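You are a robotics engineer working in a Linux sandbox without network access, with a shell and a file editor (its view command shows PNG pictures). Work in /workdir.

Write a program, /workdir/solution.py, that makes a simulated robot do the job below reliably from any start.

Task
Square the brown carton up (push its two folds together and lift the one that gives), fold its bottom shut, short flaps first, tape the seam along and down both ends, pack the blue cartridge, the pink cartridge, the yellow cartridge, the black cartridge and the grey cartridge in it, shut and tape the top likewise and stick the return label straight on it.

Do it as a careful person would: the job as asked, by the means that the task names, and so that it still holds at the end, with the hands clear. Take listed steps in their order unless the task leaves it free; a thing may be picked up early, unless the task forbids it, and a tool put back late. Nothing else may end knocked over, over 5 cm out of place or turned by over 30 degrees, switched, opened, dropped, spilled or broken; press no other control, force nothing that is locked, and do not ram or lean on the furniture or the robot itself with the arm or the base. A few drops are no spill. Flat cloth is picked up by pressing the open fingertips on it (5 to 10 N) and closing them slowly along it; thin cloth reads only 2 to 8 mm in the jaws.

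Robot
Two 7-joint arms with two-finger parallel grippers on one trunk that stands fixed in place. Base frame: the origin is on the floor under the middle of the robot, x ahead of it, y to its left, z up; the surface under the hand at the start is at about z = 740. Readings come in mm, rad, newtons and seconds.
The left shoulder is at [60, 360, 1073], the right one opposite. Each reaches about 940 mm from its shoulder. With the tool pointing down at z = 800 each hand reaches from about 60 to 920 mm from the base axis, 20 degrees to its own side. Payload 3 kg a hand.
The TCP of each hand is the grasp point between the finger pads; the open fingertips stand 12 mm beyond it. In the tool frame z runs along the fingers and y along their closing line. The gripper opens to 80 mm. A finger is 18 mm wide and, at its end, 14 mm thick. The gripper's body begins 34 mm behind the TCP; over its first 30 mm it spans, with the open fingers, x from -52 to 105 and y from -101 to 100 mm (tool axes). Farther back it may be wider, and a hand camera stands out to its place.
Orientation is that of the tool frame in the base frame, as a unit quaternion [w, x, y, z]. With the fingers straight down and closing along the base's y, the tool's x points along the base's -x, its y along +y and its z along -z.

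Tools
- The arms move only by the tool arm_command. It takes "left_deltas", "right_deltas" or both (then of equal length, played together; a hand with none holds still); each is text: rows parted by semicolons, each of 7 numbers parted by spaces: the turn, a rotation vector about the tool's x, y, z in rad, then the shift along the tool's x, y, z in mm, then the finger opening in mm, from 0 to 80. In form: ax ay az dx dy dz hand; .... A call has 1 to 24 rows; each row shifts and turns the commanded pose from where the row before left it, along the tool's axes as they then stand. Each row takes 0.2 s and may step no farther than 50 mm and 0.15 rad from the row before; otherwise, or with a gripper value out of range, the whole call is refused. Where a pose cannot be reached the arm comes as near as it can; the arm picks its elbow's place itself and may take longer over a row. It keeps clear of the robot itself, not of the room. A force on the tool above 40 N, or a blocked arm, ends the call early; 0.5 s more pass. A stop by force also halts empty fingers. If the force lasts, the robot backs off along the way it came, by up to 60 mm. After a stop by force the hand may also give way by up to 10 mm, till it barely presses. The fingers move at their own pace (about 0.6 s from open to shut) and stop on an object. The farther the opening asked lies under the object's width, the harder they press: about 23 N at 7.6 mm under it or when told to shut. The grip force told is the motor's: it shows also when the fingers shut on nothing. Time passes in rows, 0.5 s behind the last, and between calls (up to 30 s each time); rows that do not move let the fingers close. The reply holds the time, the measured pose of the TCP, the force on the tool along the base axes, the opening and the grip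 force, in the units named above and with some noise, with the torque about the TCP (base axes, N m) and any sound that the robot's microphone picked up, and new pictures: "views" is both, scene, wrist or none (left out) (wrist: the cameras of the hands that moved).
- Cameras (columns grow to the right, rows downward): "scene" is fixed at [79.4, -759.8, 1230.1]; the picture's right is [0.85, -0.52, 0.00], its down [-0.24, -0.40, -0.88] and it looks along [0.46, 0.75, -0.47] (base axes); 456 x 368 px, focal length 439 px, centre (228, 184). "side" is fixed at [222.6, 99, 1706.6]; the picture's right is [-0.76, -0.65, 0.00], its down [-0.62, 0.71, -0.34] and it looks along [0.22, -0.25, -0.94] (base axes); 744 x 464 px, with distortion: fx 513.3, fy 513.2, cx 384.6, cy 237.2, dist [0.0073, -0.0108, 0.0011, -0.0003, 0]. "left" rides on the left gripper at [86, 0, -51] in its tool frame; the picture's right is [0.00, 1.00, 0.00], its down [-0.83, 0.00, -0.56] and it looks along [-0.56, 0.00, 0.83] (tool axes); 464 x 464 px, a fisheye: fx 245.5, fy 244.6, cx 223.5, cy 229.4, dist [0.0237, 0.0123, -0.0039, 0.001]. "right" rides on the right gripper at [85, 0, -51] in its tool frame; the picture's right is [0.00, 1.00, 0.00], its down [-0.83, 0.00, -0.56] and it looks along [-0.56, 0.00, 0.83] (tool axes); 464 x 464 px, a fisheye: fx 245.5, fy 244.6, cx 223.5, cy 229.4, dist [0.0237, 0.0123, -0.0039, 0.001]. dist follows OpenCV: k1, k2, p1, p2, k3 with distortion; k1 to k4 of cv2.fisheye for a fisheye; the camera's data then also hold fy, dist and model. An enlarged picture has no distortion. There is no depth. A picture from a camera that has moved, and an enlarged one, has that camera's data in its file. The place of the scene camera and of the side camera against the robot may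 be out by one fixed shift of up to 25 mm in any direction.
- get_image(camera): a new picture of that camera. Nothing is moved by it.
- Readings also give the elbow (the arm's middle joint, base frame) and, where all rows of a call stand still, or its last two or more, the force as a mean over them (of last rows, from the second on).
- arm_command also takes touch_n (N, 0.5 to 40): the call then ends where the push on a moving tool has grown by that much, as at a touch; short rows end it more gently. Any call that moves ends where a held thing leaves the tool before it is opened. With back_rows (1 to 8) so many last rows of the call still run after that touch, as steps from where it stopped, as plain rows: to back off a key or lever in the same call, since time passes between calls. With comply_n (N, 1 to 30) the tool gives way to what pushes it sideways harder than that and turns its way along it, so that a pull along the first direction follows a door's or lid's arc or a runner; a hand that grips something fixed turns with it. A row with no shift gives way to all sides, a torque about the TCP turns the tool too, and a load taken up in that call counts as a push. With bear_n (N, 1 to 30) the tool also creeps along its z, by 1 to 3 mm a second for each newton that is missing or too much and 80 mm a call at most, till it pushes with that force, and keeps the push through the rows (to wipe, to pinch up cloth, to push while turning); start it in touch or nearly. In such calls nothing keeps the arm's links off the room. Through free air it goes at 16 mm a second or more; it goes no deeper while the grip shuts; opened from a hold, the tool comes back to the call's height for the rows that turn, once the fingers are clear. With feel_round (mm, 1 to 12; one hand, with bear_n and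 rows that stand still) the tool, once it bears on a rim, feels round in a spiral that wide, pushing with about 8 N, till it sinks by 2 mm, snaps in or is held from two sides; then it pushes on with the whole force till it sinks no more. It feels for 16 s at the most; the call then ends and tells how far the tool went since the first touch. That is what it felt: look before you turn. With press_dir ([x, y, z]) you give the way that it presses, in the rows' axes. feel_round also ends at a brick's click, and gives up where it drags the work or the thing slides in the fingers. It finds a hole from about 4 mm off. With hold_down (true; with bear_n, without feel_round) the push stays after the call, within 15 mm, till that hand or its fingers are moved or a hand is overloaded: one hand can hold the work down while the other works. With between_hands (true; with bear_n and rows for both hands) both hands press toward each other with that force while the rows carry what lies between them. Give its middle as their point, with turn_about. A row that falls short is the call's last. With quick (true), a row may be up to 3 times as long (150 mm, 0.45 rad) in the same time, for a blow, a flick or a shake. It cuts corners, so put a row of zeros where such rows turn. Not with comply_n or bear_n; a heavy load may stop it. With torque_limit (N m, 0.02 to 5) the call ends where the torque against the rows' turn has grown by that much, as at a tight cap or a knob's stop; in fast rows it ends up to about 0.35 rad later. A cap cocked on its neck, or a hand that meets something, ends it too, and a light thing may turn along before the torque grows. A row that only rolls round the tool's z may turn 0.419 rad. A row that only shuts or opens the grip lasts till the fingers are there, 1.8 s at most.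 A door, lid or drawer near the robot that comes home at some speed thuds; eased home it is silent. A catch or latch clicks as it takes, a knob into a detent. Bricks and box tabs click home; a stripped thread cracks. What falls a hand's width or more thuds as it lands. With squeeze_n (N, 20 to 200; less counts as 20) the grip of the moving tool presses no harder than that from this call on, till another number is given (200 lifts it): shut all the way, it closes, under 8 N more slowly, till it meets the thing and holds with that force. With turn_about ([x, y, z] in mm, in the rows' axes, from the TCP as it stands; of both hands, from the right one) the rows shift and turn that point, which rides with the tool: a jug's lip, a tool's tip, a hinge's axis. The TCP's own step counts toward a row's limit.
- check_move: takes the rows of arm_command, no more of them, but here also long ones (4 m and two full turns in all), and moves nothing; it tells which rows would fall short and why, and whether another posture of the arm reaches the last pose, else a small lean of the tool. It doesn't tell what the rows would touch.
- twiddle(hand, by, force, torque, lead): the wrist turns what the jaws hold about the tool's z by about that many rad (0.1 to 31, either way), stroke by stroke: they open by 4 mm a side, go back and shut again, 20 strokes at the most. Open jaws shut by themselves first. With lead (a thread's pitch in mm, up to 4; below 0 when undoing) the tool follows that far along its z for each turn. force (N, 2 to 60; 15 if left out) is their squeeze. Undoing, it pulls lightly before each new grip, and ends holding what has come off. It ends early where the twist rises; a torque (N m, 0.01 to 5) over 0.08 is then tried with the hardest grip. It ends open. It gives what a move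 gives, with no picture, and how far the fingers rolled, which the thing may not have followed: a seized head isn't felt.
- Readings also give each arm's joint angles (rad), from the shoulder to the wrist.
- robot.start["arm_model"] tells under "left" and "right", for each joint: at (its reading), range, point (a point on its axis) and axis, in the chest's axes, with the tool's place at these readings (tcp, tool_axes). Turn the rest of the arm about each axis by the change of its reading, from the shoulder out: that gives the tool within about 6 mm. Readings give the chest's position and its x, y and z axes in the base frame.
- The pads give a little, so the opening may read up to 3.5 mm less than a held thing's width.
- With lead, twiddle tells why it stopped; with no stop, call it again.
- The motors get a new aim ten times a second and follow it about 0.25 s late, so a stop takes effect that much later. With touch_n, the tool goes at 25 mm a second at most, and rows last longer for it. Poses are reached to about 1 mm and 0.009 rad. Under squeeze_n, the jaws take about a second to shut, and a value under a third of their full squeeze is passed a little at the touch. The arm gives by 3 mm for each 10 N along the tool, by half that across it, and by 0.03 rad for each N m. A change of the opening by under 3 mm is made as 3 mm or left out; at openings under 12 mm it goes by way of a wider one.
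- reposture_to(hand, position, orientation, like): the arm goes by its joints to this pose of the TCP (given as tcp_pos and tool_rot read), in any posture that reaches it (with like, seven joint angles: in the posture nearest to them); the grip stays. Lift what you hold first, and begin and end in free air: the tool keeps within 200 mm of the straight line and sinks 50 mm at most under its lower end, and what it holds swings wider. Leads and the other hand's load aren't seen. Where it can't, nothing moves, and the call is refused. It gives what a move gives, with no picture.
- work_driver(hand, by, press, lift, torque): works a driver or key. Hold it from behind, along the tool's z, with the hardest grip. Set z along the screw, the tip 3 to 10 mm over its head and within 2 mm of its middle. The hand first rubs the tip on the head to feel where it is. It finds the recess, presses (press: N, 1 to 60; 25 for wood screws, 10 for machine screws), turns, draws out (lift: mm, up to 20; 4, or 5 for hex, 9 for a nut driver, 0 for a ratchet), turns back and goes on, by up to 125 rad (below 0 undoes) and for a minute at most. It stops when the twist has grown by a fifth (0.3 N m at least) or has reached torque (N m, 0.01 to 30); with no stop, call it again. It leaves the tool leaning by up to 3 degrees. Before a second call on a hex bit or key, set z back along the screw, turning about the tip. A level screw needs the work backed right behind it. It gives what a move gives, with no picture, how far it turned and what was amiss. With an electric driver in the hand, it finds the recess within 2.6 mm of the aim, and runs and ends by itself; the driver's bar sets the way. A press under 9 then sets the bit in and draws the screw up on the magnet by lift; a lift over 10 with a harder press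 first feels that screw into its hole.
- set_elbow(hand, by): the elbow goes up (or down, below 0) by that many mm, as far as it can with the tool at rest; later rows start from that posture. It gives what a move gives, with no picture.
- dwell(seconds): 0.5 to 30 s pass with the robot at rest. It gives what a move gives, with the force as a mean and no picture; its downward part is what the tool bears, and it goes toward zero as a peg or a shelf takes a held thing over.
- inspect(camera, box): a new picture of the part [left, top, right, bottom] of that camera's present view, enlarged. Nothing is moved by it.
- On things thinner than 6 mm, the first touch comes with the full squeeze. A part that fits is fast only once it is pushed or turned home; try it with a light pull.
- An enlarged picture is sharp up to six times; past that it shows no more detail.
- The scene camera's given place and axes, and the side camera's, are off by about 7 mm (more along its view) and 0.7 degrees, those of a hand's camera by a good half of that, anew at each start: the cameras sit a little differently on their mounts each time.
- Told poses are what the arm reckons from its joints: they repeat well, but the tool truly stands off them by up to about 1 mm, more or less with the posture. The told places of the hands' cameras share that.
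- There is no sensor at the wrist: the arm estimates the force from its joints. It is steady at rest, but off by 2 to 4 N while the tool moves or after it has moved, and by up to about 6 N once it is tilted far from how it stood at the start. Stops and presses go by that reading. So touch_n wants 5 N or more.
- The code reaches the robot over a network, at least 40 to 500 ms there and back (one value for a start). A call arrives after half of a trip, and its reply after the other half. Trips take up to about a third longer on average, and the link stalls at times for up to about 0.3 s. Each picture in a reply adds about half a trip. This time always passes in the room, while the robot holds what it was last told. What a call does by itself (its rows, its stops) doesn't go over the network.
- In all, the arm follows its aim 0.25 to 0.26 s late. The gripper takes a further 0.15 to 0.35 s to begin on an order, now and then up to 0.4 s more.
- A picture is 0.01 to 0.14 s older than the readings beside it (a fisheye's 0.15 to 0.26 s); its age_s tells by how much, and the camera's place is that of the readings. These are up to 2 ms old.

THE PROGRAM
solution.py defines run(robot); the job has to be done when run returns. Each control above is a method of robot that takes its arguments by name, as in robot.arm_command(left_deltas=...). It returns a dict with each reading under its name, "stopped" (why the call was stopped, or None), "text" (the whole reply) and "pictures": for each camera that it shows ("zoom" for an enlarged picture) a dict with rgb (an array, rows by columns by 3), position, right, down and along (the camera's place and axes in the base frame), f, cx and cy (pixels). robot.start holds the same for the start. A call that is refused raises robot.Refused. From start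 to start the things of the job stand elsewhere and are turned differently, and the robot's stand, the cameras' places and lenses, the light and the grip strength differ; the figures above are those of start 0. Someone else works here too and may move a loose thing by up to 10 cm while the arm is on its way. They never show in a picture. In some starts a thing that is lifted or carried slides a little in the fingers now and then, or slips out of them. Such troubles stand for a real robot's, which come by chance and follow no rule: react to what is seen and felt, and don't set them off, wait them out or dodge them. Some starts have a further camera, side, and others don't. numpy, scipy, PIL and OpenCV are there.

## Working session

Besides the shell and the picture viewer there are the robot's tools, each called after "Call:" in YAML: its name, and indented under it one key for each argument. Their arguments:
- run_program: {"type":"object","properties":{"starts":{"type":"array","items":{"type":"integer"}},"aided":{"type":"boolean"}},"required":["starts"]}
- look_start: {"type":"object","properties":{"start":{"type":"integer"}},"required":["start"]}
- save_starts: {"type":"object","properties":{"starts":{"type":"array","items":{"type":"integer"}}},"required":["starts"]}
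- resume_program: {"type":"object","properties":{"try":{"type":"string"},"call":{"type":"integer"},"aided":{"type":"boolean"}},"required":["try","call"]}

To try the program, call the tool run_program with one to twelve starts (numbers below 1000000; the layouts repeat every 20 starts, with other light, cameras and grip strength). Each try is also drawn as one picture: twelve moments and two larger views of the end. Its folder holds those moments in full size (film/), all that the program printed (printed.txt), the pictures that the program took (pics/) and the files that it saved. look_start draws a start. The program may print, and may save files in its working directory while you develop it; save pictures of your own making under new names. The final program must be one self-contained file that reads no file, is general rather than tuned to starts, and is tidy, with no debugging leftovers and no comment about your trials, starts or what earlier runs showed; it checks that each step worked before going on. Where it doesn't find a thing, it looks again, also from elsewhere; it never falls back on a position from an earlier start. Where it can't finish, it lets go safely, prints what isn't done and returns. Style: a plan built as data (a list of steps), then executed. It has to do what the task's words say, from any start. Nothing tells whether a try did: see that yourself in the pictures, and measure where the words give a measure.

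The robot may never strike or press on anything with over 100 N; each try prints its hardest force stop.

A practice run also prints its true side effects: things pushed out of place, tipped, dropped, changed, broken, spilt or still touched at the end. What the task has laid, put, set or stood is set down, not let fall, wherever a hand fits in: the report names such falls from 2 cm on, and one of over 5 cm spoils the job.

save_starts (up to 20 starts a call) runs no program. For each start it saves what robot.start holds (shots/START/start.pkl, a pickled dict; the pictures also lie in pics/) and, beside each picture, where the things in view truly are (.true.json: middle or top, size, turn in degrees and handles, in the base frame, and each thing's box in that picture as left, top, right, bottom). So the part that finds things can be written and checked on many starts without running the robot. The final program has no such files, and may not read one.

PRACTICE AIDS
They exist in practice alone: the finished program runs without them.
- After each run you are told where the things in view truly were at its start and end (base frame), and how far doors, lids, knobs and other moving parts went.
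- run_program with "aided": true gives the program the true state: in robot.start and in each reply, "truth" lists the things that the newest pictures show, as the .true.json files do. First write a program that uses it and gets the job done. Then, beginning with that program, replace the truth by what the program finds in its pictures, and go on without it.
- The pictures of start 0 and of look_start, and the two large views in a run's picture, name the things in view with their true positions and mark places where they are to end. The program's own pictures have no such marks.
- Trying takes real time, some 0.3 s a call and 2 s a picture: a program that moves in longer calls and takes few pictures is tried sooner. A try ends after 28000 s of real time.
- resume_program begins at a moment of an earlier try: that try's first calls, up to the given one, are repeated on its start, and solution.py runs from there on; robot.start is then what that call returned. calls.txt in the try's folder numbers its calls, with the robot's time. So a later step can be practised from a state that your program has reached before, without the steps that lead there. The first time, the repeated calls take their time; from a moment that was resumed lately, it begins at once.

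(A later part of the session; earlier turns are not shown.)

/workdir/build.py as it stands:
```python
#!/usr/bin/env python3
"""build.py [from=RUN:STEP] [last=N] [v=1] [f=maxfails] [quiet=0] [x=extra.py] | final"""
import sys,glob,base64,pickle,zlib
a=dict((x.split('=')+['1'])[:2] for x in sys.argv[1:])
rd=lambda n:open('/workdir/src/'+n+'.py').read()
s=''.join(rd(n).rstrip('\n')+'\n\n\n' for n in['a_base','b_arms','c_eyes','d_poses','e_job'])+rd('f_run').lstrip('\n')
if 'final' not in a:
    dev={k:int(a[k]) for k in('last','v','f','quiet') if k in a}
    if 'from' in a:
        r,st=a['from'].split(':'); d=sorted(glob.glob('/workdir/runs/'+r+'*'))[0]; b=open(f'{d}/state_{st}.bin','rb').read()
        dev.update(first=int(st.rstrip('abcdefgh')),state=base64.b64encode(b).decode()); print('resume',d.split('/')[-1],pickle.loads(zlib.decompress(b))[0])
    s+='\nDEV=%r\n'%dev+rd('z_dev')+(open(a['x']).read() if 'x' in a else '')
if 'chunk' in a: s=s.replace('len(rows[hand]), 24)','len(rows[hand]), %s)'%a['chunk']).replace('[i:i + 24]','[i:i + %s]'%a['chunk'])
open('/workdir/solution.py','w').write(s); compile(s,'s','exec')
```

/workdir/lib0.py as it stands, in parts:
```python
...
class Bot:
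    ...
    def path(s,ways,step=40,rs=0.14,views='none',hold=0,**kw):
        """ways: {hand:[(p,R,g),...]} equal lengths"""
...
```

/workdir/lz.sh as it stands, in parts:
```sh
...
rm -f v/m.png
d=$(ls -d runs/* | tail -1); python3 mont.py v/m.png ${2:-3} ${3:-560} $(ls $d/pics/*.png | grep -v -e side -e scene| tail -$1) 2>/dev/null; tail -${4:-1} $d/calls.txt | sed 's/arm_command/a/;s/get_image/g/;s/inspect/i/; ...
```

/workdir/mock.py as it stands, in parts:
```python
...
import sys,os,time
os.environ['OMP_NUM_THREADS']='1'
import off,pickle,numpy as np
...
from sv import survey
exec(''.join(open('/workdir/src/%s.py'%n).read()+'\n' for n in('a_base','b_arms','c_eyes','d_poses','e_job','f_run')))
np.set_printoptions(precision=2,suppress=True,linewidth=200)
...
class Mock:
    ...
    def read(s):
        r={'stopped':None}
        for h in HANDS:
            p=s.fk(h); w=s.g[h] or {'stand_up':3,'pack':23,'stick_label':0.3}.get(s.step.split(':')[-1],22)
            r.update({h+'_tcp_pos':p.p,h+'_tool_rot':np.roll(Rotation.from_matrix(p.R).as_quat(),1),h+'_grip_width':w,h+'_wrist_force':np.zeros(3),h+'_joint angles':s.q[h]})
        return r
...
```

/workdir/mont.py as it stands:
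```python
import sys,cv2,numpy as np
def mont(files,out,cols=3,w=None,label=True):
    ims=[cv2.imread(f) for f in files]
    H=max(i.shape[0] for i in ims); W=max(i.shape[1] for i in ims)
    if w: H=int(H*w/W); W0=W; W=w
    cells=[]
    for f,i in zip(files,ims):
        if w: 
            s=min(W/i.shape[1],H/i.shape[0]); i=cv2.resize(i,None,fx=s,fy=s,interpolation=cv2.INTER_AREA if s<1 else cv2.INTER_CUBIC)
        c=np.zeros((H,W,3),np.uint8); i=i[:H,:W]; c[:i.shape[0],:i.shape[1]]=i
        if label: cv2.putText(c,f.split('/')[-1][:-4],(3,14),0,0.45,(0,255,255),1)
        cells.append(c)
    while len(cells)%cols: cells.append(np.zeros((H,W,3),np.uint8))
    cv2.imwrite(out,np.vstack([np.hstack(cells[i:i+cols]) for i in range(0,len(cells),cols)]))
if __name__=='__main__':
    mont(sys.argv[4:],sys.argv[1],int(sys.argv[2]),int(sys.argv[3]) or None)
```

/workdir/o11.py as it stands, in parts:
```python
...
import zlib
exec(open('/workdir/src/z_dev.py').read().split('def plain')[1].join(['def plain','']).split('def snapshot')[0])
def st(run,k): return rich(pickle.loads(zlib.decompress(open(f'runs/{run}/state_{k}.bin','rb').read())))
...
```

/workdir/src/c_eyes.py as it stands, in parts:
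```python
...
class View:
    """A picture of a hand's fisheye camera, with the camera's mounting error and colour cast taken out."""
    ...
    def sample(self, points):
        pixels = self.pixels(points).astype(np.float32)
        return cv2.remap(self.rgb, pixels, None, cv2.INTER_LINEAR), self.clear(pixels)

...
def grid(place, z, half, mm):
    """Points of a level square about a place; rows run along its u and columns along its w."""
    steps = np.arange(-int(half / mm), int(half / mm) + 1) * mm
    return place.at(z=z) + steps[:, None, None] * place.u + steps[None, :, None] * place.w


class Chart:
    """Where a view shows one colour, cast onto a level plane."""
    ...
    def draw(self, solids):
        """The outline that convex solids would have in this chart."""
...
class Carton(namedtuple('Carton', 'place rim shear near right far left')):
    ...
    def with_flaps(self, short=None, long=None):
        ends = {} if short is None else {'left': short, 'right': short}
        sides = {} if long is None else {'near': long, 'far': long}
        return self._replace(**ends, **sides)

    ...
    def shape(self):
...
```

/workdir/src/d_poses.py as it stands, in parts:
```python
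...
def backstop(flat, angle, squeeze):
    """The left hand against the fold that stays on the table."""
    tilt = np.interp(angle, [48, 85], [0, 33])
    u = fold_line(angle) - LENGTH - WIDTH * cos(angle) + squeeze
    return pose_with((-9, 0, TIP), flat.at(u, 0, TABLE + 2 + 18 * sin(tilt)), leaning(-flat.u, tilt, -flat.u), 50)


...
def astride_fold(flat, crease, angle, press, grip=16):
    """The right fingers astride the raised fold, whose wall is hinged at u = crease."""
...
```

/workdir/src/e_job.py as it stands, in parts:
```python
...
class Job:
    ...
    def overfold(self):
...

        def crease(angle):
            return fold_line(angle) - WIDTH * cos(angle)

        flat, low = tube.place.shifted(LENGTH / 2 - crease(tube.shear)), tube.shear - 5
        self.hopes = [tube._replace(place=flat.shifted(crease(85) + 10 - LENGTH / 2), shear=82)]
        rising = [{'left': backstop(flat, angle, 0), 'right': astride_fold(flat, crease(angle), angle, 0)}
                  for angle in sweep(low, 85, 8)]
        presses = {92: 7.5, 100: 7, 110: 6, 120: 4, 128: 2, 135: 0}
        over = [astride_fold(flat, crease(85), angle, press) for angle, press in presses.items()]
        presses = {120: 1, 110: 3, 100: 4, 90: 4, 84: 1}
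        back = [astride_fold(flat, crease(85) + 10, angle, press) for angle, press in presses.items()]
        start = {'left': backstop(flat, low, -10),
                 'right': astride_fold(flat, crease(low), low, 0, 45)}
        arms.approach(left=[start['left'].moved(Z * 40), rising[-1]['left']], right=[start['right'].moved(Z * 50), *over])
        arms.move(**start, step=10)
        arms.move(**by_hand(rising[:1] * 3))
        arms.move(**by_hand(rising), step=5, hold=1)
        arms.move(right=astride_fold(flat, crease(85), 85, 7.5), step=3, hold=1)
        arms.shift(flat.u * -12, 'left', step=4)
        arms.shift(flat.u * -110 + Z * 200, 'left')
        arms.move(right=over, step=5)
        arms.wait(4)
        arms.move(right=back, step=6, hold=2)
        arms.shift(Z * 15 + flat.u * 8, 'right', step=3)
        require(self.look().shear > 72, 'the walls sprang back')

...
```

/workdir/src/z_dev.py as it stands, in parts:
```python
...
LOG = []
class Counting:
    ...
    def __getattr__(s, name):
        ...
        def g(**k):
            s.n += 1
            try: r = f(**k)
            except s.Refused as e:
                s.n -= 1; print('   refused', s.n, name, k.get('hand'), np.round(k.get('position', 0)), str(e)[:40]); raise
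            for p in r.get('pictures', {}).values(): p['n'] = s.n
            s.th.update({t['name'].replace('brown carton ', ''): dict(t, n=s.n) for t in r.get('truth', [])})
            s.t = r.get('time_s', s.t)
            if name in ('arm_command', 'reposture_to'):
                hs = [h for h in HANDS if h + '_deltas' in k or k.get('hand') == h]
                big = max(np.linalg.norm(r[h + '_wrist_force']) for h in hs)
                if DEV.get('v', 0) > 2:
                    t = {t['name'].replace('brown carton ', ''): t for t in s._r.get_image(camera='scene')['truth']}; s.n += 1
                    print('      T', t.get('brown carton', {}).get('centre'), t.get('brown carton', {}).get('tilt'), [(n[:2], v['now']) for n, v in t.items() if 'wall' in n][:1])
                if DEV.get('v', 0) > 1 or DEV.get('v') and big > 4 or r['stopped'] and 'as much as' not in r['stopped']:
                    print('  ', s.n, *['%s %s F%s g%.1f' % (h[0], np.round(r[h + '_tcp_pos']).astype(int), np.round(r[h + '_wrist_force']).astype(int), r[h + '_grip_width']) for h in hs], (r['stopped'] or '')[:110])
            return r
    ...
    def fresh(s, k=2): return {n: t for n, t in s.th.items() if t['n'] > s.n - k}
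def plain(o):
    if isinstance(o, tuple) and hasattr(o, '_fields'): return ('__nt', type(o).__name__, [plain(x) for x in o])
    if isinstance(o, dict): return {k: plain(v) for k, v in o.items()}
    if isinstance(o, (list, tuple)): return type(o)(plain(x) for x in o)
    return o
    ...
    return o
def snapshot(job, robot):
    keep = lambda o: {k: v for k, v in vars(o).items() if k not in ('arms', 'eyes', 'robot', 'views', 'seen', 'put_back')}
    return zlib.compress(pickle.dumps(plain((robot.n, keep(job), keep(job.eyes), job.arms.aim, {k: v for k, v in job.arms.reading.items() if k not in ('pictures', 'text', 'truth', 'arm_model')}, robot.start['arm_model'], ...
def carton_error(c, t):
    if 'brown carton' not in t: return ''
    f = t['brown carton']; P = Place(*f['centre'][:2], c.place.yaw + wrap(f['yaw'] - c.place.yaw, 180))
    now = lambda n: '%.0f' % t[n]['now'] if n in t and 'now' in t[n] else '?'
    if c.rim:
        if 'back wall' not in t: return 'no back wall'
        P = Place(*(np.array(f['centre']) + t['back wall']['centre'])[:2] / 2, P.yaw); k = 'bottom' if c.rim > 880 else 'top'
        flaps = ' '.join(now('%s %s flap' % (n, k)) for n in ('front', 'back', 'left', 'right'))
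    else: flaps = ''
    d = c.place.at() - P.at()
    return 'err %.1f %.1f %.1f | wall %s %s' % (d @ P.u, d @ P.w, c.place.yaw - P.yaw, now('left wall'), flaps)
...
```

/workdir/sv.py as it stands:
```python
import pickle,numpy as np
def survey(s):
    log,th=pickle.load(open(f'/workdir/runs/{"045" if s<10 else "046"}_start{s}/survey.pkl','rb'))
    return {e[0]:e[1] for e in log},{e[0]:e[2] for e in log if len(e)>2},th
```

Call:
resume_program:
  try: "074_start7"
  call: 62
  aided: true

```text
start 7: the program crashed; ended at 88 s after 1 calls; force stops 1, the hardest at 40 N; side effects: return carton right is still touched; return carton left is still touched; picture: runs/077_start7/film.png
truly, at the start (base frame, mm): brown carton middle [558.0, -221.0, 742.0], turned -83.0 degrees; blue cartridge middle [457.0, 18.0, 764.0], turned -92.0 degrees; brown carton inside top [514.0, -226.0, 818.0], turned -83.0 degrees; pink cartridge middle [513.0, 14.0, 764.0], turned -97.0 degrees; yellow cartridge middle [569.0, 10.0, 764.0], turned -93.0 degrees; black cartridge middle [625.0, 7.0, 764.0], turned -91.0 degrees; grey cartridge middle [681.0, 3.0, 764.0], turned -96.0 degrees; return label middle [565.0, 171.0, 815.0], turned -87.0 degrees; label feeder middle [598.0, 172.0, 777.0], turned -87.0 degrees; cartridge tray middle [569.0, 10.0, 747.0], turned -94.0 degrees; brown carton front bottom flap middle [470.0, -232.0, 742.0], turned to 0.0 degrees (shut 90.0, open 0.0); brown carton back bottom flap middle [488.0, -380.0, 751.0], turned to 0.0 degrees (shut 90.0, open 0.0); brown carton left bottom flap middle [469.0, -196.0, 748.0], turned to 0.0 degrees (shut 90.0, open 0.0); brown carton back wall middle [576.0, -370.0, 751.0], turned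 to 178.0 degrees (shut 90.0, open 0.0); brown carton left wall middle [554.0, -186.0, 748.0], turned to 2.0 degrees (shut 90.0, open 0.0); brown carton right bottom flap middle [496.0, -415.0, 744.0], turned to -0.0 degrees (shut 90.0, open 0.0)
truly, at the end (base frame, mm): brown carton middle [486.0, -273.0, 742.0], turned -90.0 degrees; blue cartridge middle [457.0, 18.0, 764.0], turned -92.0 degrees; brown carton inside top [441.0, -273.0, 819.0], turned -90.0 degrees; pink cartridge middle [513.0, 14.0, 764.0], turned -97.0 degrees; yellow cartridge middle [569.0, 10.0, 764.0], turned -93.0 degrees; black cartridge middle [625.0, 7.0, 764.0], turned -91.0 degrees; grey cartridge middle [681.0, 3.0, 764.0], turned -96.0 degrees; return label middle [565.0, 171.0, 815.0], turned -87.0 degrees; brown carton left wall middle [486.0, -205.0, 806.0], turned to 54.7 degrees (shut 90.0, open 0.0); brown carton right wall middle [486.0, -428.0, 805.0], turned to 54.7 degrees (shut 90.0, open 0.0); brown carton left bottom flap middle [401.0, -205.0, 806.0], turned to 0.0 degrees (shut 90.0, open 0.0); brown carton left top flap middle [571.0, -205.0, 806.0], turned to 0.0 degrees (shut 90.0, open 0.0); brown carton right bottom flap middle [401.0, -428.0, 805.0], turned to 0.0 degrees (shut 90.0, open 0.0); brown carton right top flap middle [571.0, -428.0, 805.0], turned to -0.0 degrees (shut 90.0, open 0.0); brown carton back wall middle [486.0, -359.0, 869.0], turned to 125.3 degrees (shut 90.0, open 0.0); green tape gun middle [537.0, -548.0, 769.0], turned -18.0 degrees
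truly, parts that move: brown carton front bottom flap turns from 90 (shut) to 0 (open) degrees: 0 at the start, 0 to 0.1 on the way, 0.1 at the end; brown carton back bottom flap turns from 90 (shut) to 0 (open) degrees: 0 at the start, 0 to 0 on the way, 0 at the end; brown carton left bottom flap turns from 90 (shut) to 0 (open) degrees: 0 at the start, 0 to 0 on the way, 0 at the end; brown carton back wall turns from 90 (shut) to 0 (open) degrees: 178 at the start, 125.3 to 178 on the way, 125.3 at the end; brown carton left wall turns from 90 (shut) to 0 (open) degrees: 2 at the start, 2 to 54.7 on the way, 54.7 at the end; brown carton right bottom flap turns from 90 (shut) to 0 (open) degrees: -0 at the start, -0 to -0 on the way, 0 at the end; brown carton left top flap turns from 90 (shut) to 0 (open) degrees: 0 at the start, 0 to 0 on the way, 0 at the end; brown carton front top flap turns from 90 (shut) to 0 (open) degrees: 0.1 at the start, 0.1 to 0.1 on the way, 0.1 at the end
[486.3, -151.7, 753.4] [1.0, -0.3, 0.1] stopped in row 4 (left hand): the force on the tool passed its limit at 40 N (the readings are from after the stop); the commanded pose is now the measured one about the tool's z of: [3.491, -3.316]
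right joints allow a turn about the tool's z of: [3.84, -1.745]
chest position: [-0.0, -0.0, 1073.0]
chest axes: [[1.0, 0.0, 0.0], [0.0, 1.0, 0.0], [0.0, 0.0, 1.0]]
stops so far: 1, the hardest at 40 N
stopped in row 4 (left hand): the force on the tool passed its limit at 40 N (the readings are from after the stop); the commanded pose is now the measured one
Traceback (most recent call last):
  File "solution.py", line 5, in run
    print([(x['name'], x['centre'], x['yaw'], x.get('now')) for x in t if 'wall' in x['name'] or x['name'] == 'brown carton'])
                                    ~^^^^^^^
KeyError: 'yaw'
```

```bash
cd /workdir && python3 - <<'E'
p='src/d_poses.py'; s=open(p).read()
s=s.replace("tilt = np.interp(angle, [48, 85], [0, 33])","tilt = np.interp(angle, [35, 85], [0, 34])")
open(p,'w').write(s)
p='src/e_job.py'; s=open(p).read()
s=s.replace("presses = {92: 7.5, 100: 7, 110: 6, 120: 4, 128: 2, 135: 0}","presses = {92: 4.5, 100: 5.5, 110: 6, 120: 4, 128: 2, 135: 0}")
s=s.replace("astride_fold(flat, crease(85), 85, 7.5)","astride_fold(flat, crease(85), 85, 5)")
open(p,'w').write(s)
E
python3 mock.py last=3 2>&1 | cut -c1-200 | paste - - | cut -d' ' -f1,9- | grep '='; ./build.py v=1 f=3
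```

```text
0 t142  	    3 tablel=6
1 t142  	    2 gunr=7 | 3 tablel=6
3 t143  	    3 tablel=6
2 t144  	    3 tablel=6
4 t143  	    3 tablel=6
5 t143  	    3 tablel=6
6 t142  	    3 tablel=6
7 t143  	    2 gunr=7 | 3 cartrl=5 tablel=6
9 t143  	    3 cartrl=6 tablel=6
8 t144  	    1 box-edge=-17 | 2 gunr=7 | 3 tablel=6
10 t142  	    3 tablel=6
11 t144  	    1 box-tray=4 box-edge=-6 | 3 tablel=6
12 t142  	    2 gunr=7 | 3 tablel=6
13 t146  	    2 gunr=7 | 3 tablel=6
14 t142  	    3 tablel=6
15 t144  	    2 gunr=7 | 3 tablel=6
16 t143  	    3 tablel=6
17 t143  	    3 tablel=6
18 t143  	    1 box-gun=7 | 2 gunr=5 cartrl=6 | 3 cartrl=1 tablel=6
19 t143  	    3 tablel=6
```

```bash
cd /workdir && sed -i 's/np.interp(angle, \[35, 85\], \[0, 34\])/np.interp(angle, [41, 85], [0, 33])/' src/d_poses.py && python3 mock.py 18 7 9 last=3 2>&1 | cut -c1-200 | paste - - | cut -d' ' -f1,9- | grep '='; ./build.py v=1 f=3
```

```text
7 t143  	    2 gunr=7
18 t143  	    1 box-gun=7 | 2 gunr=5
```

Call:
run_program:
  starts: [0,7,3,5]
  aided: true

```text
start 0: the program ran to its end; ended at 377 s after 173 calls; force stops 0; side effects: none; picture: runs/078_start0/film.png
truly, at the start (base frame, mm): brown carton middle [444.0, -182.0, 742.0], turned -102.0 degrees; blue cartridge middle [345.0, 84.0, 764.0], turned -92.0 degrees; brown carton inside top [400.0, -173.0, 818.0], turned -102.0 degrees; pink cartridge middle [400.0, 80.0, 764.0], turned -97.0 degrees; yellow cartridge middle [456.0, 77.0, 764.0], turned -93.0 degrees; black cartridge middle [512.0, 73.0, 764.0], turned -91.0 degrees; grey cartridge middle [568.0, 69.0, 764.0], turned -96.0 degrees; return label middle [496.0, 255.0, 815.0], turned -115.0 degrees; label feeder middle [526.0, 241.0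, 777.0], turned -115.0 degrees; brown carton left top flap middle [534.0, -165.0, 748.0], turned to 0.0 degrees (shut 90.0, open 0.0); brown carton front top flap middle [531.0, -200.0, 742.0], turned to 0.0 degrees (shut 90.0, open 0.0); brown carton left wall middle [451.0, -148.0, 748.0], turned to 2.0 degrees (shut 90.0, open 0.0); brown carton back top flap middle [501.0, -347.0, 751.0], turned to 0.0 degrees (shut 90.0, open 0.0); brown carton back wall middle [414.0, -329.0, 751.0], turned to 178.0 degrees (shut 90.0, open 0.0); brown carton right top flap middle [490.0, -381.0, 744.0], turned to -0.0 degrees (shut 90.0, open 0.0); brown carton left bottom flap middle [368.0, -131.0, 748.0], turned to 0.0 degrees (shut 90.0, open 0.0)
truly, at the end (base frame, mm): brown carton middle [362.0, -202.0, 866.0], turned -106.0 degrees; blue cartridge middle [345.0, 84.0, 764.0], turned -92.0 degrees; brown carton inside top [435.0, -223.0, 911.0], turned -106.0 degrees; pink cartridge middle [400.0, 80.0, 764.0], turned -97.0 degrees; yellow cartridge middle [456.0, 77.0, 764.0], turned -93.0 degrees; black cartridge middle [512.0, 73.0, 764.0], turned -91.0 degrees; grey cartridge middle [568.0, 69.0, 764.0], turned -96.0 degrees; return label middle [496.0, 255.0, 815.0], turned -115.0 degrees; brown carton front bottom flap middle [362.0, -202.0, 955.0], turned to 0.1 degrees (shut 90.0, open 0.0); brown carton back bottom flap middle [509.0, -247.0, 955.0], turned to -0.2 degrees (shut 90.0, open 0.0); brown carton right bottom flap middle [416.0, -295.0, 912.0], turned to 91.3 degrees (shut 90.0, open 0.0); brown carton left bottom flap middle [454.0, -153.0, 911.0], turned to 92.8 degrees (shut 90.0, open 0.0); brown carton left wall middle [465.0, -117.0,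 866.0], turned to 88.8 degrees (shut 90.0, open 0.0); brown carton right wall middle [405.0, -332.0, 866.0], turned to 88.8 degrees (shut 90.0, open 0.0); brown carton back wall middle [509.0, -247.0, 866.0], turned to 91.2 degrees (shut 90.0, open 0.0); brown carton left top flap middle [465.0, -117.0, 782.0], turned to 0.0 degrees (shut 90.0, open 0.0)
truly, parts that move: brown carton left top flap turns from 90 (shut) to 0 (open) degrees: 0 at the start, 0 to 0 on the way, 0 at the end; brown carton front top flap turns from 90 (shut) to 0 (open) degrees: 0 at the start, 0 to 0.2 on the way, 0.2 at the end; brown carton left wall turns from 90 (shut) to 0 (open) degrees: 2 at the start, 2 to 135 on the way, 88.8 at the end; brown carton back top flap turns from 90 (shut) to 0 (open) degrees: 0 at the start, 0 to 0 on the way, -0 at the end; brown carton back wall turns from 90 (shut) to 0 (open) degrees: 178 at the start, 45 to 178 on the way, 91.2 at the end; brown carton right top flap turns from 90 (shut) to 0 (open) degrees: -0 at the start, -0 to -0 on the way, -0 at the end; brown carton left bottom flap turns from 90 (shut) to 0 (open) degrees: 0 at the start, 0 to 152.8 on the way, 92.8 at the end; brown carton right wall turns from 90 (shut) to 0 (open) degrees: 2 at the start, 2 to 135 on the way, 88.8 at the end
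337
    160 carton 0.58 (436 -224 -106) s89 L1 0 S64 59 err -0.4 0.1 0.0 | wall 89 0 -0 93 91
   164 l [472 -98 879] F[-1 -1  4] g80.0 r [ 399 -351  878] F[1 2 3] g80.0 
    172 carton 0.59 (436 -223 -106) s89 L1 0 S59 60 err -1.2 -0.3 0.4 | wall 89 0 -0 93 91
FAILED 172 [('fold_short', 1187), ('require', 47)]
a short flap stands up again
                                                                                                                                                                                                                                                                                                                                                                                                                                                                                                                                                                                                                                                                                                                                                                                                                                                                                                                                                                                                                                                                                                                                                                                                                                                                                                                                                                                                                                                                                                                                                                                                                                                                                                                                                                                                                                                                                                                                                                                                                                                                                
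END t376 [(5, 'a short flap stands up again'), (5, 'a short flap stands up again'), (5, 'a short flap stands up again'), (5, 'a short flap stands up again')]

start 7: the program ran to its end; ended at 206 s after 118 calls; force stops 4, the hardest at 40 N; side effects: return carton right is still touched; return carton left is still touched; picture: runs/078_start7/film.png
truly, at the start (base frame, mm): brown carton middle [558.0, -221.0, 742.0], turned -83.0 degrees; blue cartridge middle [457.0, 18.0, 764.0], turned -92.0 degrees; brown carton inside top [514.0, -226.0, 818.0], turned -83.0 degrees; pink cartridge middle [513.0, 14.0, 764.0], turned -97.0 degrees; yellow cartridge middle [569.0, 10.0, 764.0], turned -93.0 degrees; black cartridge middle [625.0, 7.0, 764.0], turned -91.0 degrees; grey cartridge middle [681.0, 3.0, 764.0], turned -96.0 degrees; return label middle [565.0, 171.0, 815.0], turned -87.0 degrees; label feeder middle [598.0, 172.0, 777.0], turned -87.0 degrees; cartridge tray middle [569.0, 10.0, 747.0], turned -94.0 degrees; brown carton front bottom flap middle [470.0, -232.0, 742.0], turned to 0.0 degrees (shut 90.0, open 0.0); brown carton back bottom flap middle [488.0, -380.0, 751.0], turned to 0.0 degrees (shut 90.0, open 0.0); brown carton left bottom flap middle [469.0, -196.0, 748.0], turned to 0.0 degrees (shut 90.0, open 0.0); brown carton back wall middle [576.0, -370.0, 751.0], turned to 178.0 degrees (shut 90.0, open 0.0); brown carton left wall middle [554.0, -186.0, 748.0], turned to 2.0 degrees (shut 90.0, open 0.0); brown carton right bottom flap middle [496.0, -415.0, 744.0], turned to -0.0 degrees (shut 90.0, open 0.0)
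truly, at the end (base frame, mm): brown carton middle [445.0, -428.0, 745.0], turned -81.0 degrees; blue cartridge middle [457.0, 18.0, 764.0], turned -92.0 degrees; brown carton inside top [401.0, -438.0, 822.0], turned -81.0 degrees; pink cartridge middle [513.0, 14.0, 764.0], turned -97.0 degrees; yellow cartridge middle [569.0, 10.0, 764.0], turned -93.0 degrees; black cartridge middle [625.0, 7.0, 764.0], turned -91.0 degrees; grey cartridge middle [681.0, 3.0, 764.0], turned -96.0 degrees; brown carton left wall middle [431.0, -339.0, 823.0], turned to 75.5 degrees (shut 90.0, open 0.0); brown carton right wall middle [465.0, -560.0, 815.0], turned to 75.5 degrees (shut 90.0, open 0.0); brown carton back wall middle [451.0, -470.0, 893.0], turned to 104.5 degrees (shut 90.0, open 0.0); brown carton left bottom flap middle [347.0, -352.0, 823.0], turned to 0.4 degrees (shut 90.0, open 0.0); brown carton left top flap middle [515.0, -325.0, 824.0], turned to -1.2 degrees (shut 90.0, open 0.0); brown carton right top flap middle [548.0, -545.0, 816.0], turned to 3.3 degrees (shut 90.0, open 0.0); brown carton right bottom flap middle [381.0, -572.0, 815.0], turned to 1.3 degrees (shut 90.0, open 0.0); brown carton back top flap middle [539.0, -457.0, 894.0], turned to -0.6 degrees (shut 90.0, open 0.0); brown carton back bottom flap middle [363.0, -484.0, 893.0], turned to -0.4 degrees (shut 90.0, open 0.0)
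truly, parts that move: brown carton front bottom flap turns from 90 (shut) to 0 (open) degrees: 0 at the start, 0 to 0.4 on the way, 0.3 at the end; brown carton back bottom flap turns from 90 (shut) to 0 (open) degrees: 0 at the start, -0.4 to 0.2 on the way, -0.4 at the end; brown carton left bottom flap turns from 90 (shut) to 0 (open) degrees: 0 at the start, 0 to 0.4 on the way, 0.4 at the end; brown carton back wall turns from 90 (shut) to 0 (open) degrees: 178 at the start, 95.6 to 178 on the way, 104.5 at the end; brown carton left wall turns from 90 (shut) to 0 (open) degrees: 2 at the start, 2 to 84.4 on the way, 75.5 at the end; brown carton right bottom flap turns from 90 (shut) to 0 (open) degrees: -0 at the start, -0 to 1.7 on the way, 1.3 at the end; brown carton right wall turns from 90 (shut) to 0 (open) degrees: 2 at the start, 2 to 84.4 on the way, 75.5 at the end; brown carton back top flap turns from 90 (shut) to 0 (open) degrees: 0 at the start, -0.8 to 0 on the way, -0.6 at the end
mit at 40 N (the readings are from after the 
FAILED 118 [('overfold', 1142), ('move', 279)]
stopped in row 6 (left hand): the force on the tool passed its limit at 40 N (the readings are from after the stop); the commanded pose is now the measured one
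                                                                                                                                                                                                                                                                                                                                                                                                                                                                                                                                                                                                                                                                                                                                                                                                                                                                                                                                                                                                                                                                                                                                                                                                                                                                                                                                                                                                                                                                                                                                                                                                                                                                                                                                                                                                                                                                                                                                                                                                                                                                                
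END t206 [(3, 'stopped in row 19 (left hand): the force on the to'), (3, 'stopped in row 20 (left hand): the force on the to'), (3, 'stopped in row 3 (left hand): the force on the too'), (3, 'stopped in row 6 (left hand): the force on the too')]

start 3: the program ran to its end; ended at 294 s after 151 calls; force stops 4, the hardest at 47 N; side effects: return carton back bottom is still touched; return carton front bottom is still touched; picture: runs/078_start3/film.png
truly, at the start (base frame, mm): brown carton middle [650.0, -215.0, 742.0], turned -105.0 degrees; blue cartridge middle [564.0, 48.0, 764.0], turned -90.0 degrees; brown carton inside top [607.0, -204.0, 818.0], turned -105.0 degrees; pink cartridge middle [620.0, 46.0, 764.0], turned -95.0 degrees; yellow cartridge middle [676.0, 44.0, 764.0], turned -91.0 degrees; black cartridge middle [732.0, 42.0, 764.0], turned -89.0 degrees; grey cartridge middle [788.0, 40.0, 764.0], turned -94.0 degrees; return label middle [646.0, 187.0, 815.0], turned -84.0 degrees; label feeder middle [679.0, 191.0, 777.0], turned -84.0 degrees; brown carton front bottom flap middle [564.0, -192.0, 742.0], turned to 0.0 degrees (shut 90.0, open 0.0); brown carton left bottom flap middle [577.0, -159.0, 748.0], turned to 0.0 degrees (shut 90.0, open 0.0); brown carton back bottom flap middle [525.0, -337.0, 751.0], turned to 0.0 degrees (shut 90.0, open 0.0); brown carton right bottom flap middle [519.0, -372.0, 744.0], turned to -0.0 degrees (shut 90.0, open 0.0); brown carton left wall middle [659.0, -181.0, 748.0], turned to 2.0 degrees (shut 90.0, open 0.0); brown carton back wall middle [610.0, -360.0, 751.0], turned to 178.0 degrees (shut 90.0, open 0.0); cartridge tray middle [676.0, 44.0, 747.0], turned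 -92.0 degrees
truly, at the end (base frame, mm): brown carton middle [501.0, -215.0, 866.0], turned -90.0 degrees; blue cartridge middle [564.0, 48.0, 764.0], turned -90.0 degrees; brown carton inside top [578.0, -215.0, 911.0], turned -90.0 degrees; pink cartridge middle [620.0, 46.0, 764.0], turned -95.0 degrees; yellow cartridge middle [676.0, 44.0, 764.0], turned -91.0 degrees; black cartridge middle [732.0, 42.0, 764.0], turned -89.0 degrees; grey cartridge middle [788.0, 40.0, 764.0], turned -94.0 degrees; return label middle [646.0, 187.0, 815.0], turned -84.0 degrees; brown carton front bottom flap middle [504.0, -215.0, 955.0], turned to 4.0 degrees (shut 90.0, open 0.0); brown carton back bottom flap middle [653.0, -227.0, 955.0], turned to 2.1 degrees (shut 90.0, open 0.0); brown carton back wall middle [655.0, -227.0, 866.0], turned to 94.4 degrees (shut 90.0, open 0.0); brown carton right bottom flap middle [577.0, -333.0, 951.0], turned to -0.0 degrees (shut 90.0, open 0.0); brown carton left bottom flap middle [579.0, -109.0, 951.0], turned to 0.0 degrees (shut 90.0, open 0.0); brown carton back top flap middle [654.0, -227.0, 778.0], turned to 0.4 degrees (shut 90.0, open 0.0); brown carton front top flap middle [502.0, -215.0, 778.0], turned to 0.7 degrees (shut 90.0, open 0.0); brown carton right wall middle [578.0, -333.0, 866.0], turned to 85.6 degrees (shut 90.0, open 0.0)
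truly, parts that move: brown carton front bottom flap turns from 90 (shut) to 0 (open) degrees: 0 at the start, 0 to 10.4 on the way, 4 at the end; brown carton left bottom flap turns from 90 (shut) to 0 (open) degrees: 0 at the start, 0 to 0 on the way, 0 at the end; brown carton back bottom flap turns from 90 (shut) to 0 (open) degrees: 0 at the start, -2 to 2.7 on the way, 2.1 at the end; brown carton right bottom flap turns from 90 (shut) to 0 (open) degrees: -0 at the start, -0 to -0 on the way, -0 at the end; brown carton left wall turns from 90 (shut) to 0 (open) degrees: 2 at the start, 2 to 135 on the way, 85.6 at the end; brown carton back wall turns from 90 (shut) to 0 (open) degrees: 178 at the start, 45 to 178 on the way, 94.4 at the end; brown carton right wall turns from 90 (shut) to 0 (open) degrees: 2 at the start, 2 to 135 on the way, 85.6 at the end; brown carton left top flap turns from 90 (shut) to 0 (open) degrees: 0 at the start, 0 to 0 on the way, 0 at the end
41 N (the readings are from after the
FAILED 143 [('fold_short', 1178), ('slide_to', 1221)]
stopped in row 9 (right hand): the force on the tool passed its limit at 41 N (the readings are from after the stop); the commanded pose is now the measured one
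                                                                                                                                                                                                                                                                                                                                                                                                                                                                                                                                                                                                                                                                                                                                                                                                                                                                                                                                                                                                                                                                                                                                                                                                                                                                                                                                                                                                                                                                                                                                                                                                                                                                                                                                                                                                                                                                                                                                                                                                                                                                                
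END t294 [(5, 'stopped in row 9 (right hand): the force on the to'), (5, 'stopped in row 9 (left hand): the force on the too'), (5, 'stopped in row 9 (left hand): the force on the too'), (5, 'stopped in row 9 (right hand): the force on the to')]

start 5: the program ran to its end; ended at 311 s after 154 calls; force stops 4, the hardest at 54 N; side effects: return carton left bottom is still touched; return carton right bottom is still touched; picture: runs/078_start5/film.png
truly, at the start (base frame, mm): brown carton middle [534.0, -313.0, 742.0], turned -93.0 degrees; blue cartridge middle [394.0, -69.0, 764.0], turned -87.0 degrees; brown carton inside top [489.0, -310.0, 818.0], turned -93.0 degrees; pink cartridge middle [450.0, -68.0, 764.0], turned -92.0 degrees; yellow cartridge middle [506.0, -68.0, 764.0], turned -88.0 degrees; black cartridge middle [562.0, -67.0, 764.0], turned -86.0 degrees; grey cartridge middle [618.0, -66.0, 764.0], turned -91.0 degrees; return label middle [452.0, 94.0, 815.0], turned -101.0 degrees; label feeder middle [485.0, 87.0, 777.0], turned -101.0 degrees; brown carton back wall middle [525.0, -462.0, 751.0], turned to 178.0 degrees (shut 90.0, open 0.0); brown carton back bottom flap middle [436.0, -457.0, 751.0], turned to 0.0 degrees (shut 90.0, open 0.0); cartridge tray middle [506.0, -68.0, 747.0], turned -89.0 degrees; brown carton right wall middle [523.0, -498.0, 744.0], turned to 2.0 degrees (shut 90.0, open 0.0); brown carton right bottom flap middle [438.0, -493.0, 744.0], turned to -0.0 degrees (shut 90.0, open 0.0); brown carton front bottom flap middle [445.0, -308.0, 742.0], turned to 0.0 degrees (shut 90.0, open 0.0); brown carton back top flap middle [614.0, -468.0, 751.0], turned to 0.0 degrees (shut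 90.0, open 0.0)
truly, at the end (base frame, mm): brown carton middle [358.0, -282.0, 866.0], turned -90.0 degrees; blue cartridge middle [394.0, -69.0, 764.0], turned -87.0 degrees; brown carton inside top [435.0, -282.0, 911.0], turned -90.0 degrees; pink cartridge middle [450.0, -68.0, 764.0], turned -92.0 degrees; yellow cartridge middle [506.0, -68.0, 764.0], turned -88.0 degrees; black cartridge middle [562.0, -67.0, 764.0], turned -86.0 degrees; grey cartridge middle [618.0, -66.0, 764.0], turned -91.0 degrees; return label middle [452.0, 94.0, 815.0], turned -101.0 degrees; brown carton left bottom flap middle [435.0, -174.0, 951.0], turned to 2.2 degrees (shut 90.0, open 0.0); brown carton right bottom flap middle [435.0, -399.0, 951.0], turned to -3.7 degrees (shut 90.0, open 0.0); brown carton left wall middle [435.0, -173.0, 866.0], turned to 88.0 degrees (shut 90.0, open 0.0); brown carton right wall middle [436.0, -396.0, 866.0], turned to 88.0 degrees (shut 90.0, open 0.0); brown carton left top flap middle [435.0, -173.0, 781.0], turned to 0.0 degrees (shut 90.0, open 0.0); brown carton right top flap middle [435.0, -396.0, 781.0], turned to 0.0 degrees (shut 90.0, open 0.0); brown carton front bottom flap middle [359.0, -282.0, 955.0], turned to 0.5 degrees (shut 90.0, open 0.0); brown carton back bottom flap middle [522.0, -287.0, 954.0], turned to -14.8 degrees (shut 90.0, open 0.0)
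truly, parts that move: brown carton back wall turns from 90 (shut) to 0 (open) degrees: 178 at the start, 45 to 178 on the way, 92 at the end; brown carton back bottom flap turns from 90 (shut) to 0 (open) degrees: 0 at the start, -17.6 to 0 on the way, -14.8 at the end; brown carton right wall turns from 90 (shut) to 0 (open) degrees: 2 at the start, 2 to 135 on the way, 88 at the end; brown carton right bottom flap turns from 90 (shut) to 0 (open) degrees: -0 at the start, -4.3 to -0 on the way, -3.7 at the end; brown carton front bottom flap turns from 90 (shut) to 0 (open) degrees: 0 at the start, 0 to 8 on the way, 0.5 at the end; brown carton back top flap turns from 90 (shut) to 0 (open) degrees: 0 at the start, -8.1 to 0.1 on the way, -1.7 at the end; brown carton left wall turns from 90 (shut) to 0 (open) degrees: 2 at the start, 2 to 135 on the way, 88 at the end; brown carton left bottom flap turns from 90 (shut) to 0 (open) degrees: 0 at the start, 0 to 2.3 on the way, 2.2 at the end
54 N (the readings are from after the
FAILED 154 [('fold_short', 1178), ('slide_to', 1221)]
stopped in row 9 (right hand): the force on the tool passed its limit at 54 N (the readings are from after the stop); the commanded pose is now the measured one
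                                                                                                                                                                                                                                                                                                                                                                                                                                                                                                                                                                                                                                                                                                                                                                                                                                                                                                                                                                                                                                                                                                                                                                                                                                                                                                                                                                                                                                                                                                                                                                                                                                                                                                                                                                                                                                                                                                                                                                                                                                                                                
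END t311 [(5, 'stopped in row 9 (right hand): the force on the to'), (5, 'stopped in row 9 (left hand): the force on the too'), (5, 'stopped in row 9 (right hand): the force on the to'), (5, 'stopped in row 9 (right hand): the force on the to')]
```

```bash
cd /workdir && sed -n '/#2/,$p' runs/078_start7/printed.txt | cut -c1-150 | sed 's/ g[0-9.]*//g; s/  */ /g' | head -24; ls runs/078_start0/pics | grep png | tail -8 | tr '\n' ' '; python3 mont.py v/m.png 2 464 $(ls runs/078_start0/pics/*.png | tail -2)
```

```text
#2 square @38 t59
 42 l [485 -76 754] F[-1 28 10] r [ 482 -463 755] F[ 1 -30 0] 
 43 l [485 -76 754] F[-1 28 10] r [ 483 -462 769] F[ 0 -27 1] 
 44 l [ 484 -162 754] F[0 4 0] r [ 484 -481 878] F[ 0 -4 4] 
 53 carton 0.62 (483 -211 -90) s28 err 0.7 0.7 -0.3 | wall 27 
#3 overfold @53 t90
 59 l [ 483 -144 754] F[0 1 0] r [ 482 -467 876] F[ 1 -2 1] stopped in row 19 (left hand): the force on the tool passed its limit at 
FAILED 59 [('overfold', 1142), ('move', 279)]
Could not square the carton: stopped in row 19 (left hand): the force on the tool passed its limit at 40 N (the readings are from after the stop); the
#2 square @62 t111
 67 carton 0.65 (455 -221 -82) s23 err 1.2 0.1 -0.2 | wall 23 
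 72 carton 0.66 (456 -221 -82) s23 err 1.3 0.6 -0.1 | wall 23 
#3 overfold @72 t122
 78 l [ 445 -152 754] F[-2 1 1] r [ 492 -478 870] F[ 2 -3 1] stopped in row 20 (left hand): the force on the tool passed its limit 
FAILED 78 [('overfold', 1142), ('move', 279)]
Could not square the carton: stopped in row 20 (left hand): the force on the tool passed its limit at 40 N (the readings are from after the stop); the
#2 square @81 t143
 86 carton 0.62 (462 -271 -82) s27 err 0.4 0.4 -0.3 | wall 28 
 91 carton 0.63 (463 -272 -82) s27 err 0.7 0.5 -0.2 | wall 28 
#3 overfold @91 t154
 95 l [ 445 -138 754] F[1 1 1] r [ 497 -523 809] F[0 0 5] 
 97 l [ 458 -234 756] F[1 5 1] r [ 499 -534 890] F[ 2 -5 6] 
 98 l [ 458 -240 755] F[1 1 1] r [ 498 -534 893] F[ 1 -2 0] stopped in row 3 (left hand): the force on the tool passed its limit at 4
FAILED 98 [('overfold', 1142), ('move', 279)]
174_left.png 175_right.png 187_left.png 188_right.png 195_left.png 196_right.png 208_left.png 209_right.png 
```

View /workdir/v/m.png

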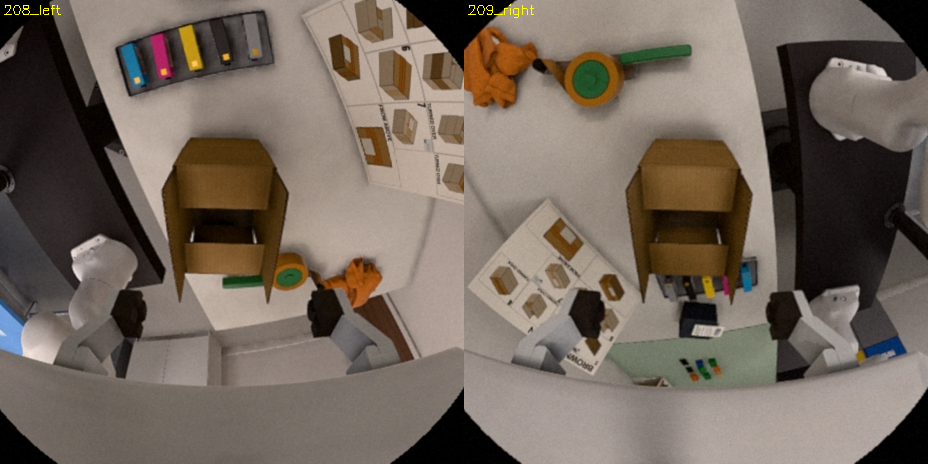

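```bash
cd /workdir && cat > rl.py <<'E'
"""load a run's vision log: L=load('078_start0'); each entry (name, views, args, result, truth)"""
import os,glob,json,pickle,re
os.environ['OMP_NUM_THREADS']='1'
from PIL import Image
exec(''.join(open('/workdir/src/%s.py'%n).read()+'\n' for n in('a_base','b_arms','c_eyes','d_poses')))
z=open('/workdir/src/z_dev.py').read(); exec(z[z.index('def plain'):z.index('def snapshot')]); exec(z[z.index('def carton_error'):z.index('def spy')])
np.set_printoptions(precision=2,suppress=True,linewidth=200)
def pic(f):
    j=json.load(open(f[:-3]+'json')); p={k:(np.array(v) if isinstance(v,list) else v) for k,v in j.items()}; p['rgb']=np.array(Image.open(f).convert('RGB')); return p
def load(run):
    d=sorted(glob.glob('/workdir/runs/'+run+'*'))[0]; LOG,M,W=pickle.load(open(d+'/log.pkl','rb'))
    calls=[l.split() for l in open(d+'/calls.txt')]; ns=[int(c[0]) for c in calls if c[0].isdigit() and c[3] in('get_image','inspect')]
    fs=sorted(glob.glob(d+'/pics/*.png'),key=lambda f:int(os.path.basename(f).split('_')[0])); fs=[f for f in fs if not os.path.basename(f).startswith('000')]
    F=dict(zip(ns[::-1],fs[::-1])); out=[]
    for name,vs,args,r,t in map(rich,LOG):
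        V=[]
        for n,o in vs:
            h='left' if 'left' in os.path.basename(F[n]) else 'right'; v=View(pic(F[n]),o,M[h],W[h]); v.hand=h; v.file=F[n]; V.append(v)
        out.append((name,V,args,r,t))
    return out
def show(ims,cols=4,f='/workdir/v/m.png'):
    ims=[np.uint8(np.clip(i if i.ndim==3 else np.dstack([i]*3),0,1)*255) for i in ims]; h=max(i.shape[0] for i in ims); w=max(i.shape[1] for i in ims)
    c=np.zeros((h*-(-len(ims)//cols),w*cols,3),np.uint8)
    for k,i in enumerate(ims): c[k//cols*h:k//cols*h+i.shape[0],k%cols*w:k%cols*w+i.shape[1]]=i
    Image.fromarray(c).save(f)
E
cat runs/078_start0/pics/208_left.json | head -c 600; echo; cat > t1.py <<'E'
from rl import *
L=load('078_start0'); name,V,args,r,t=L[-1]; print(args,r); c=r[1]
ims=[]
for v in V:
    ch=Chart(v,brown,c.place,c.rim-30,220,1.5); rgb=v.sample(grid(c.place._replace(yaw=0),c.rim-30,220,1.5))[0]
    ims+=[rgb**0.6,ch.mask,np.dstack([ch.mask,ch.draw(c.shape()),ch.draw(c.with_flaps(short=92).shape())])]
show(ims,3)
E
python3 t1.py
```

```text
{"position": [495.1, -1.5, 1249.5], "right": [0.9652, -0.2615, 0.0042], "down": [-0.2177, -0.7946, 0.5667], "along": [-0.1449, -0.5478, -0.8239], "f": 245.5, "cx": 223.5, "cy": 229.4, "fy": 244.6, "dist": [0.0237, 0.0123, -0.0039, 0.001], "model": "fisheye", "age_s": 0.2}
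[[Carton(place=Place(x=np.float64(435.6804118901278), y=np.float64(-224.08906423685005), yaw=np.float64(-105.99564928573044)), rim=917.0, shear=np.float64(88.68882216371131), near=np.float64(0.9883215367766387), right=88, far=np.float64(0.07180188240085833), left=88), Carton(place=Place(x=np.float64(435.6804118901278), y=np.float64(-224.08906423685005), yaw=np.float64(-105.99564928573044)), rim=917.0, shear=np.float64(88.68882216371131), near=np.float64(0.9883215367766387), right=np.float64(59.29544853123041), far=np.float64(0.07180188240085833), left=np.float64(64.2005349626649))], Place(x=np.float64(435.6804118901278), y=np.float64(-224.08906423685005), yaw=np.float64(-105.99564928573044))] (np.float32(0.59304404), Carton(place=Place(x=np.float64(435.5256297391503), y=np.float64(-223.23215123785454), yaw=np.float64(-105.56833417946292)), rim=917.0, shear=np.float64(88.58510808514454), near=np.float64(0.8134900623266054), right=np.float64(59.747017264274405), far=np.float64(0.18426879186273992), left=np.float64(59.34185599814909)))
```

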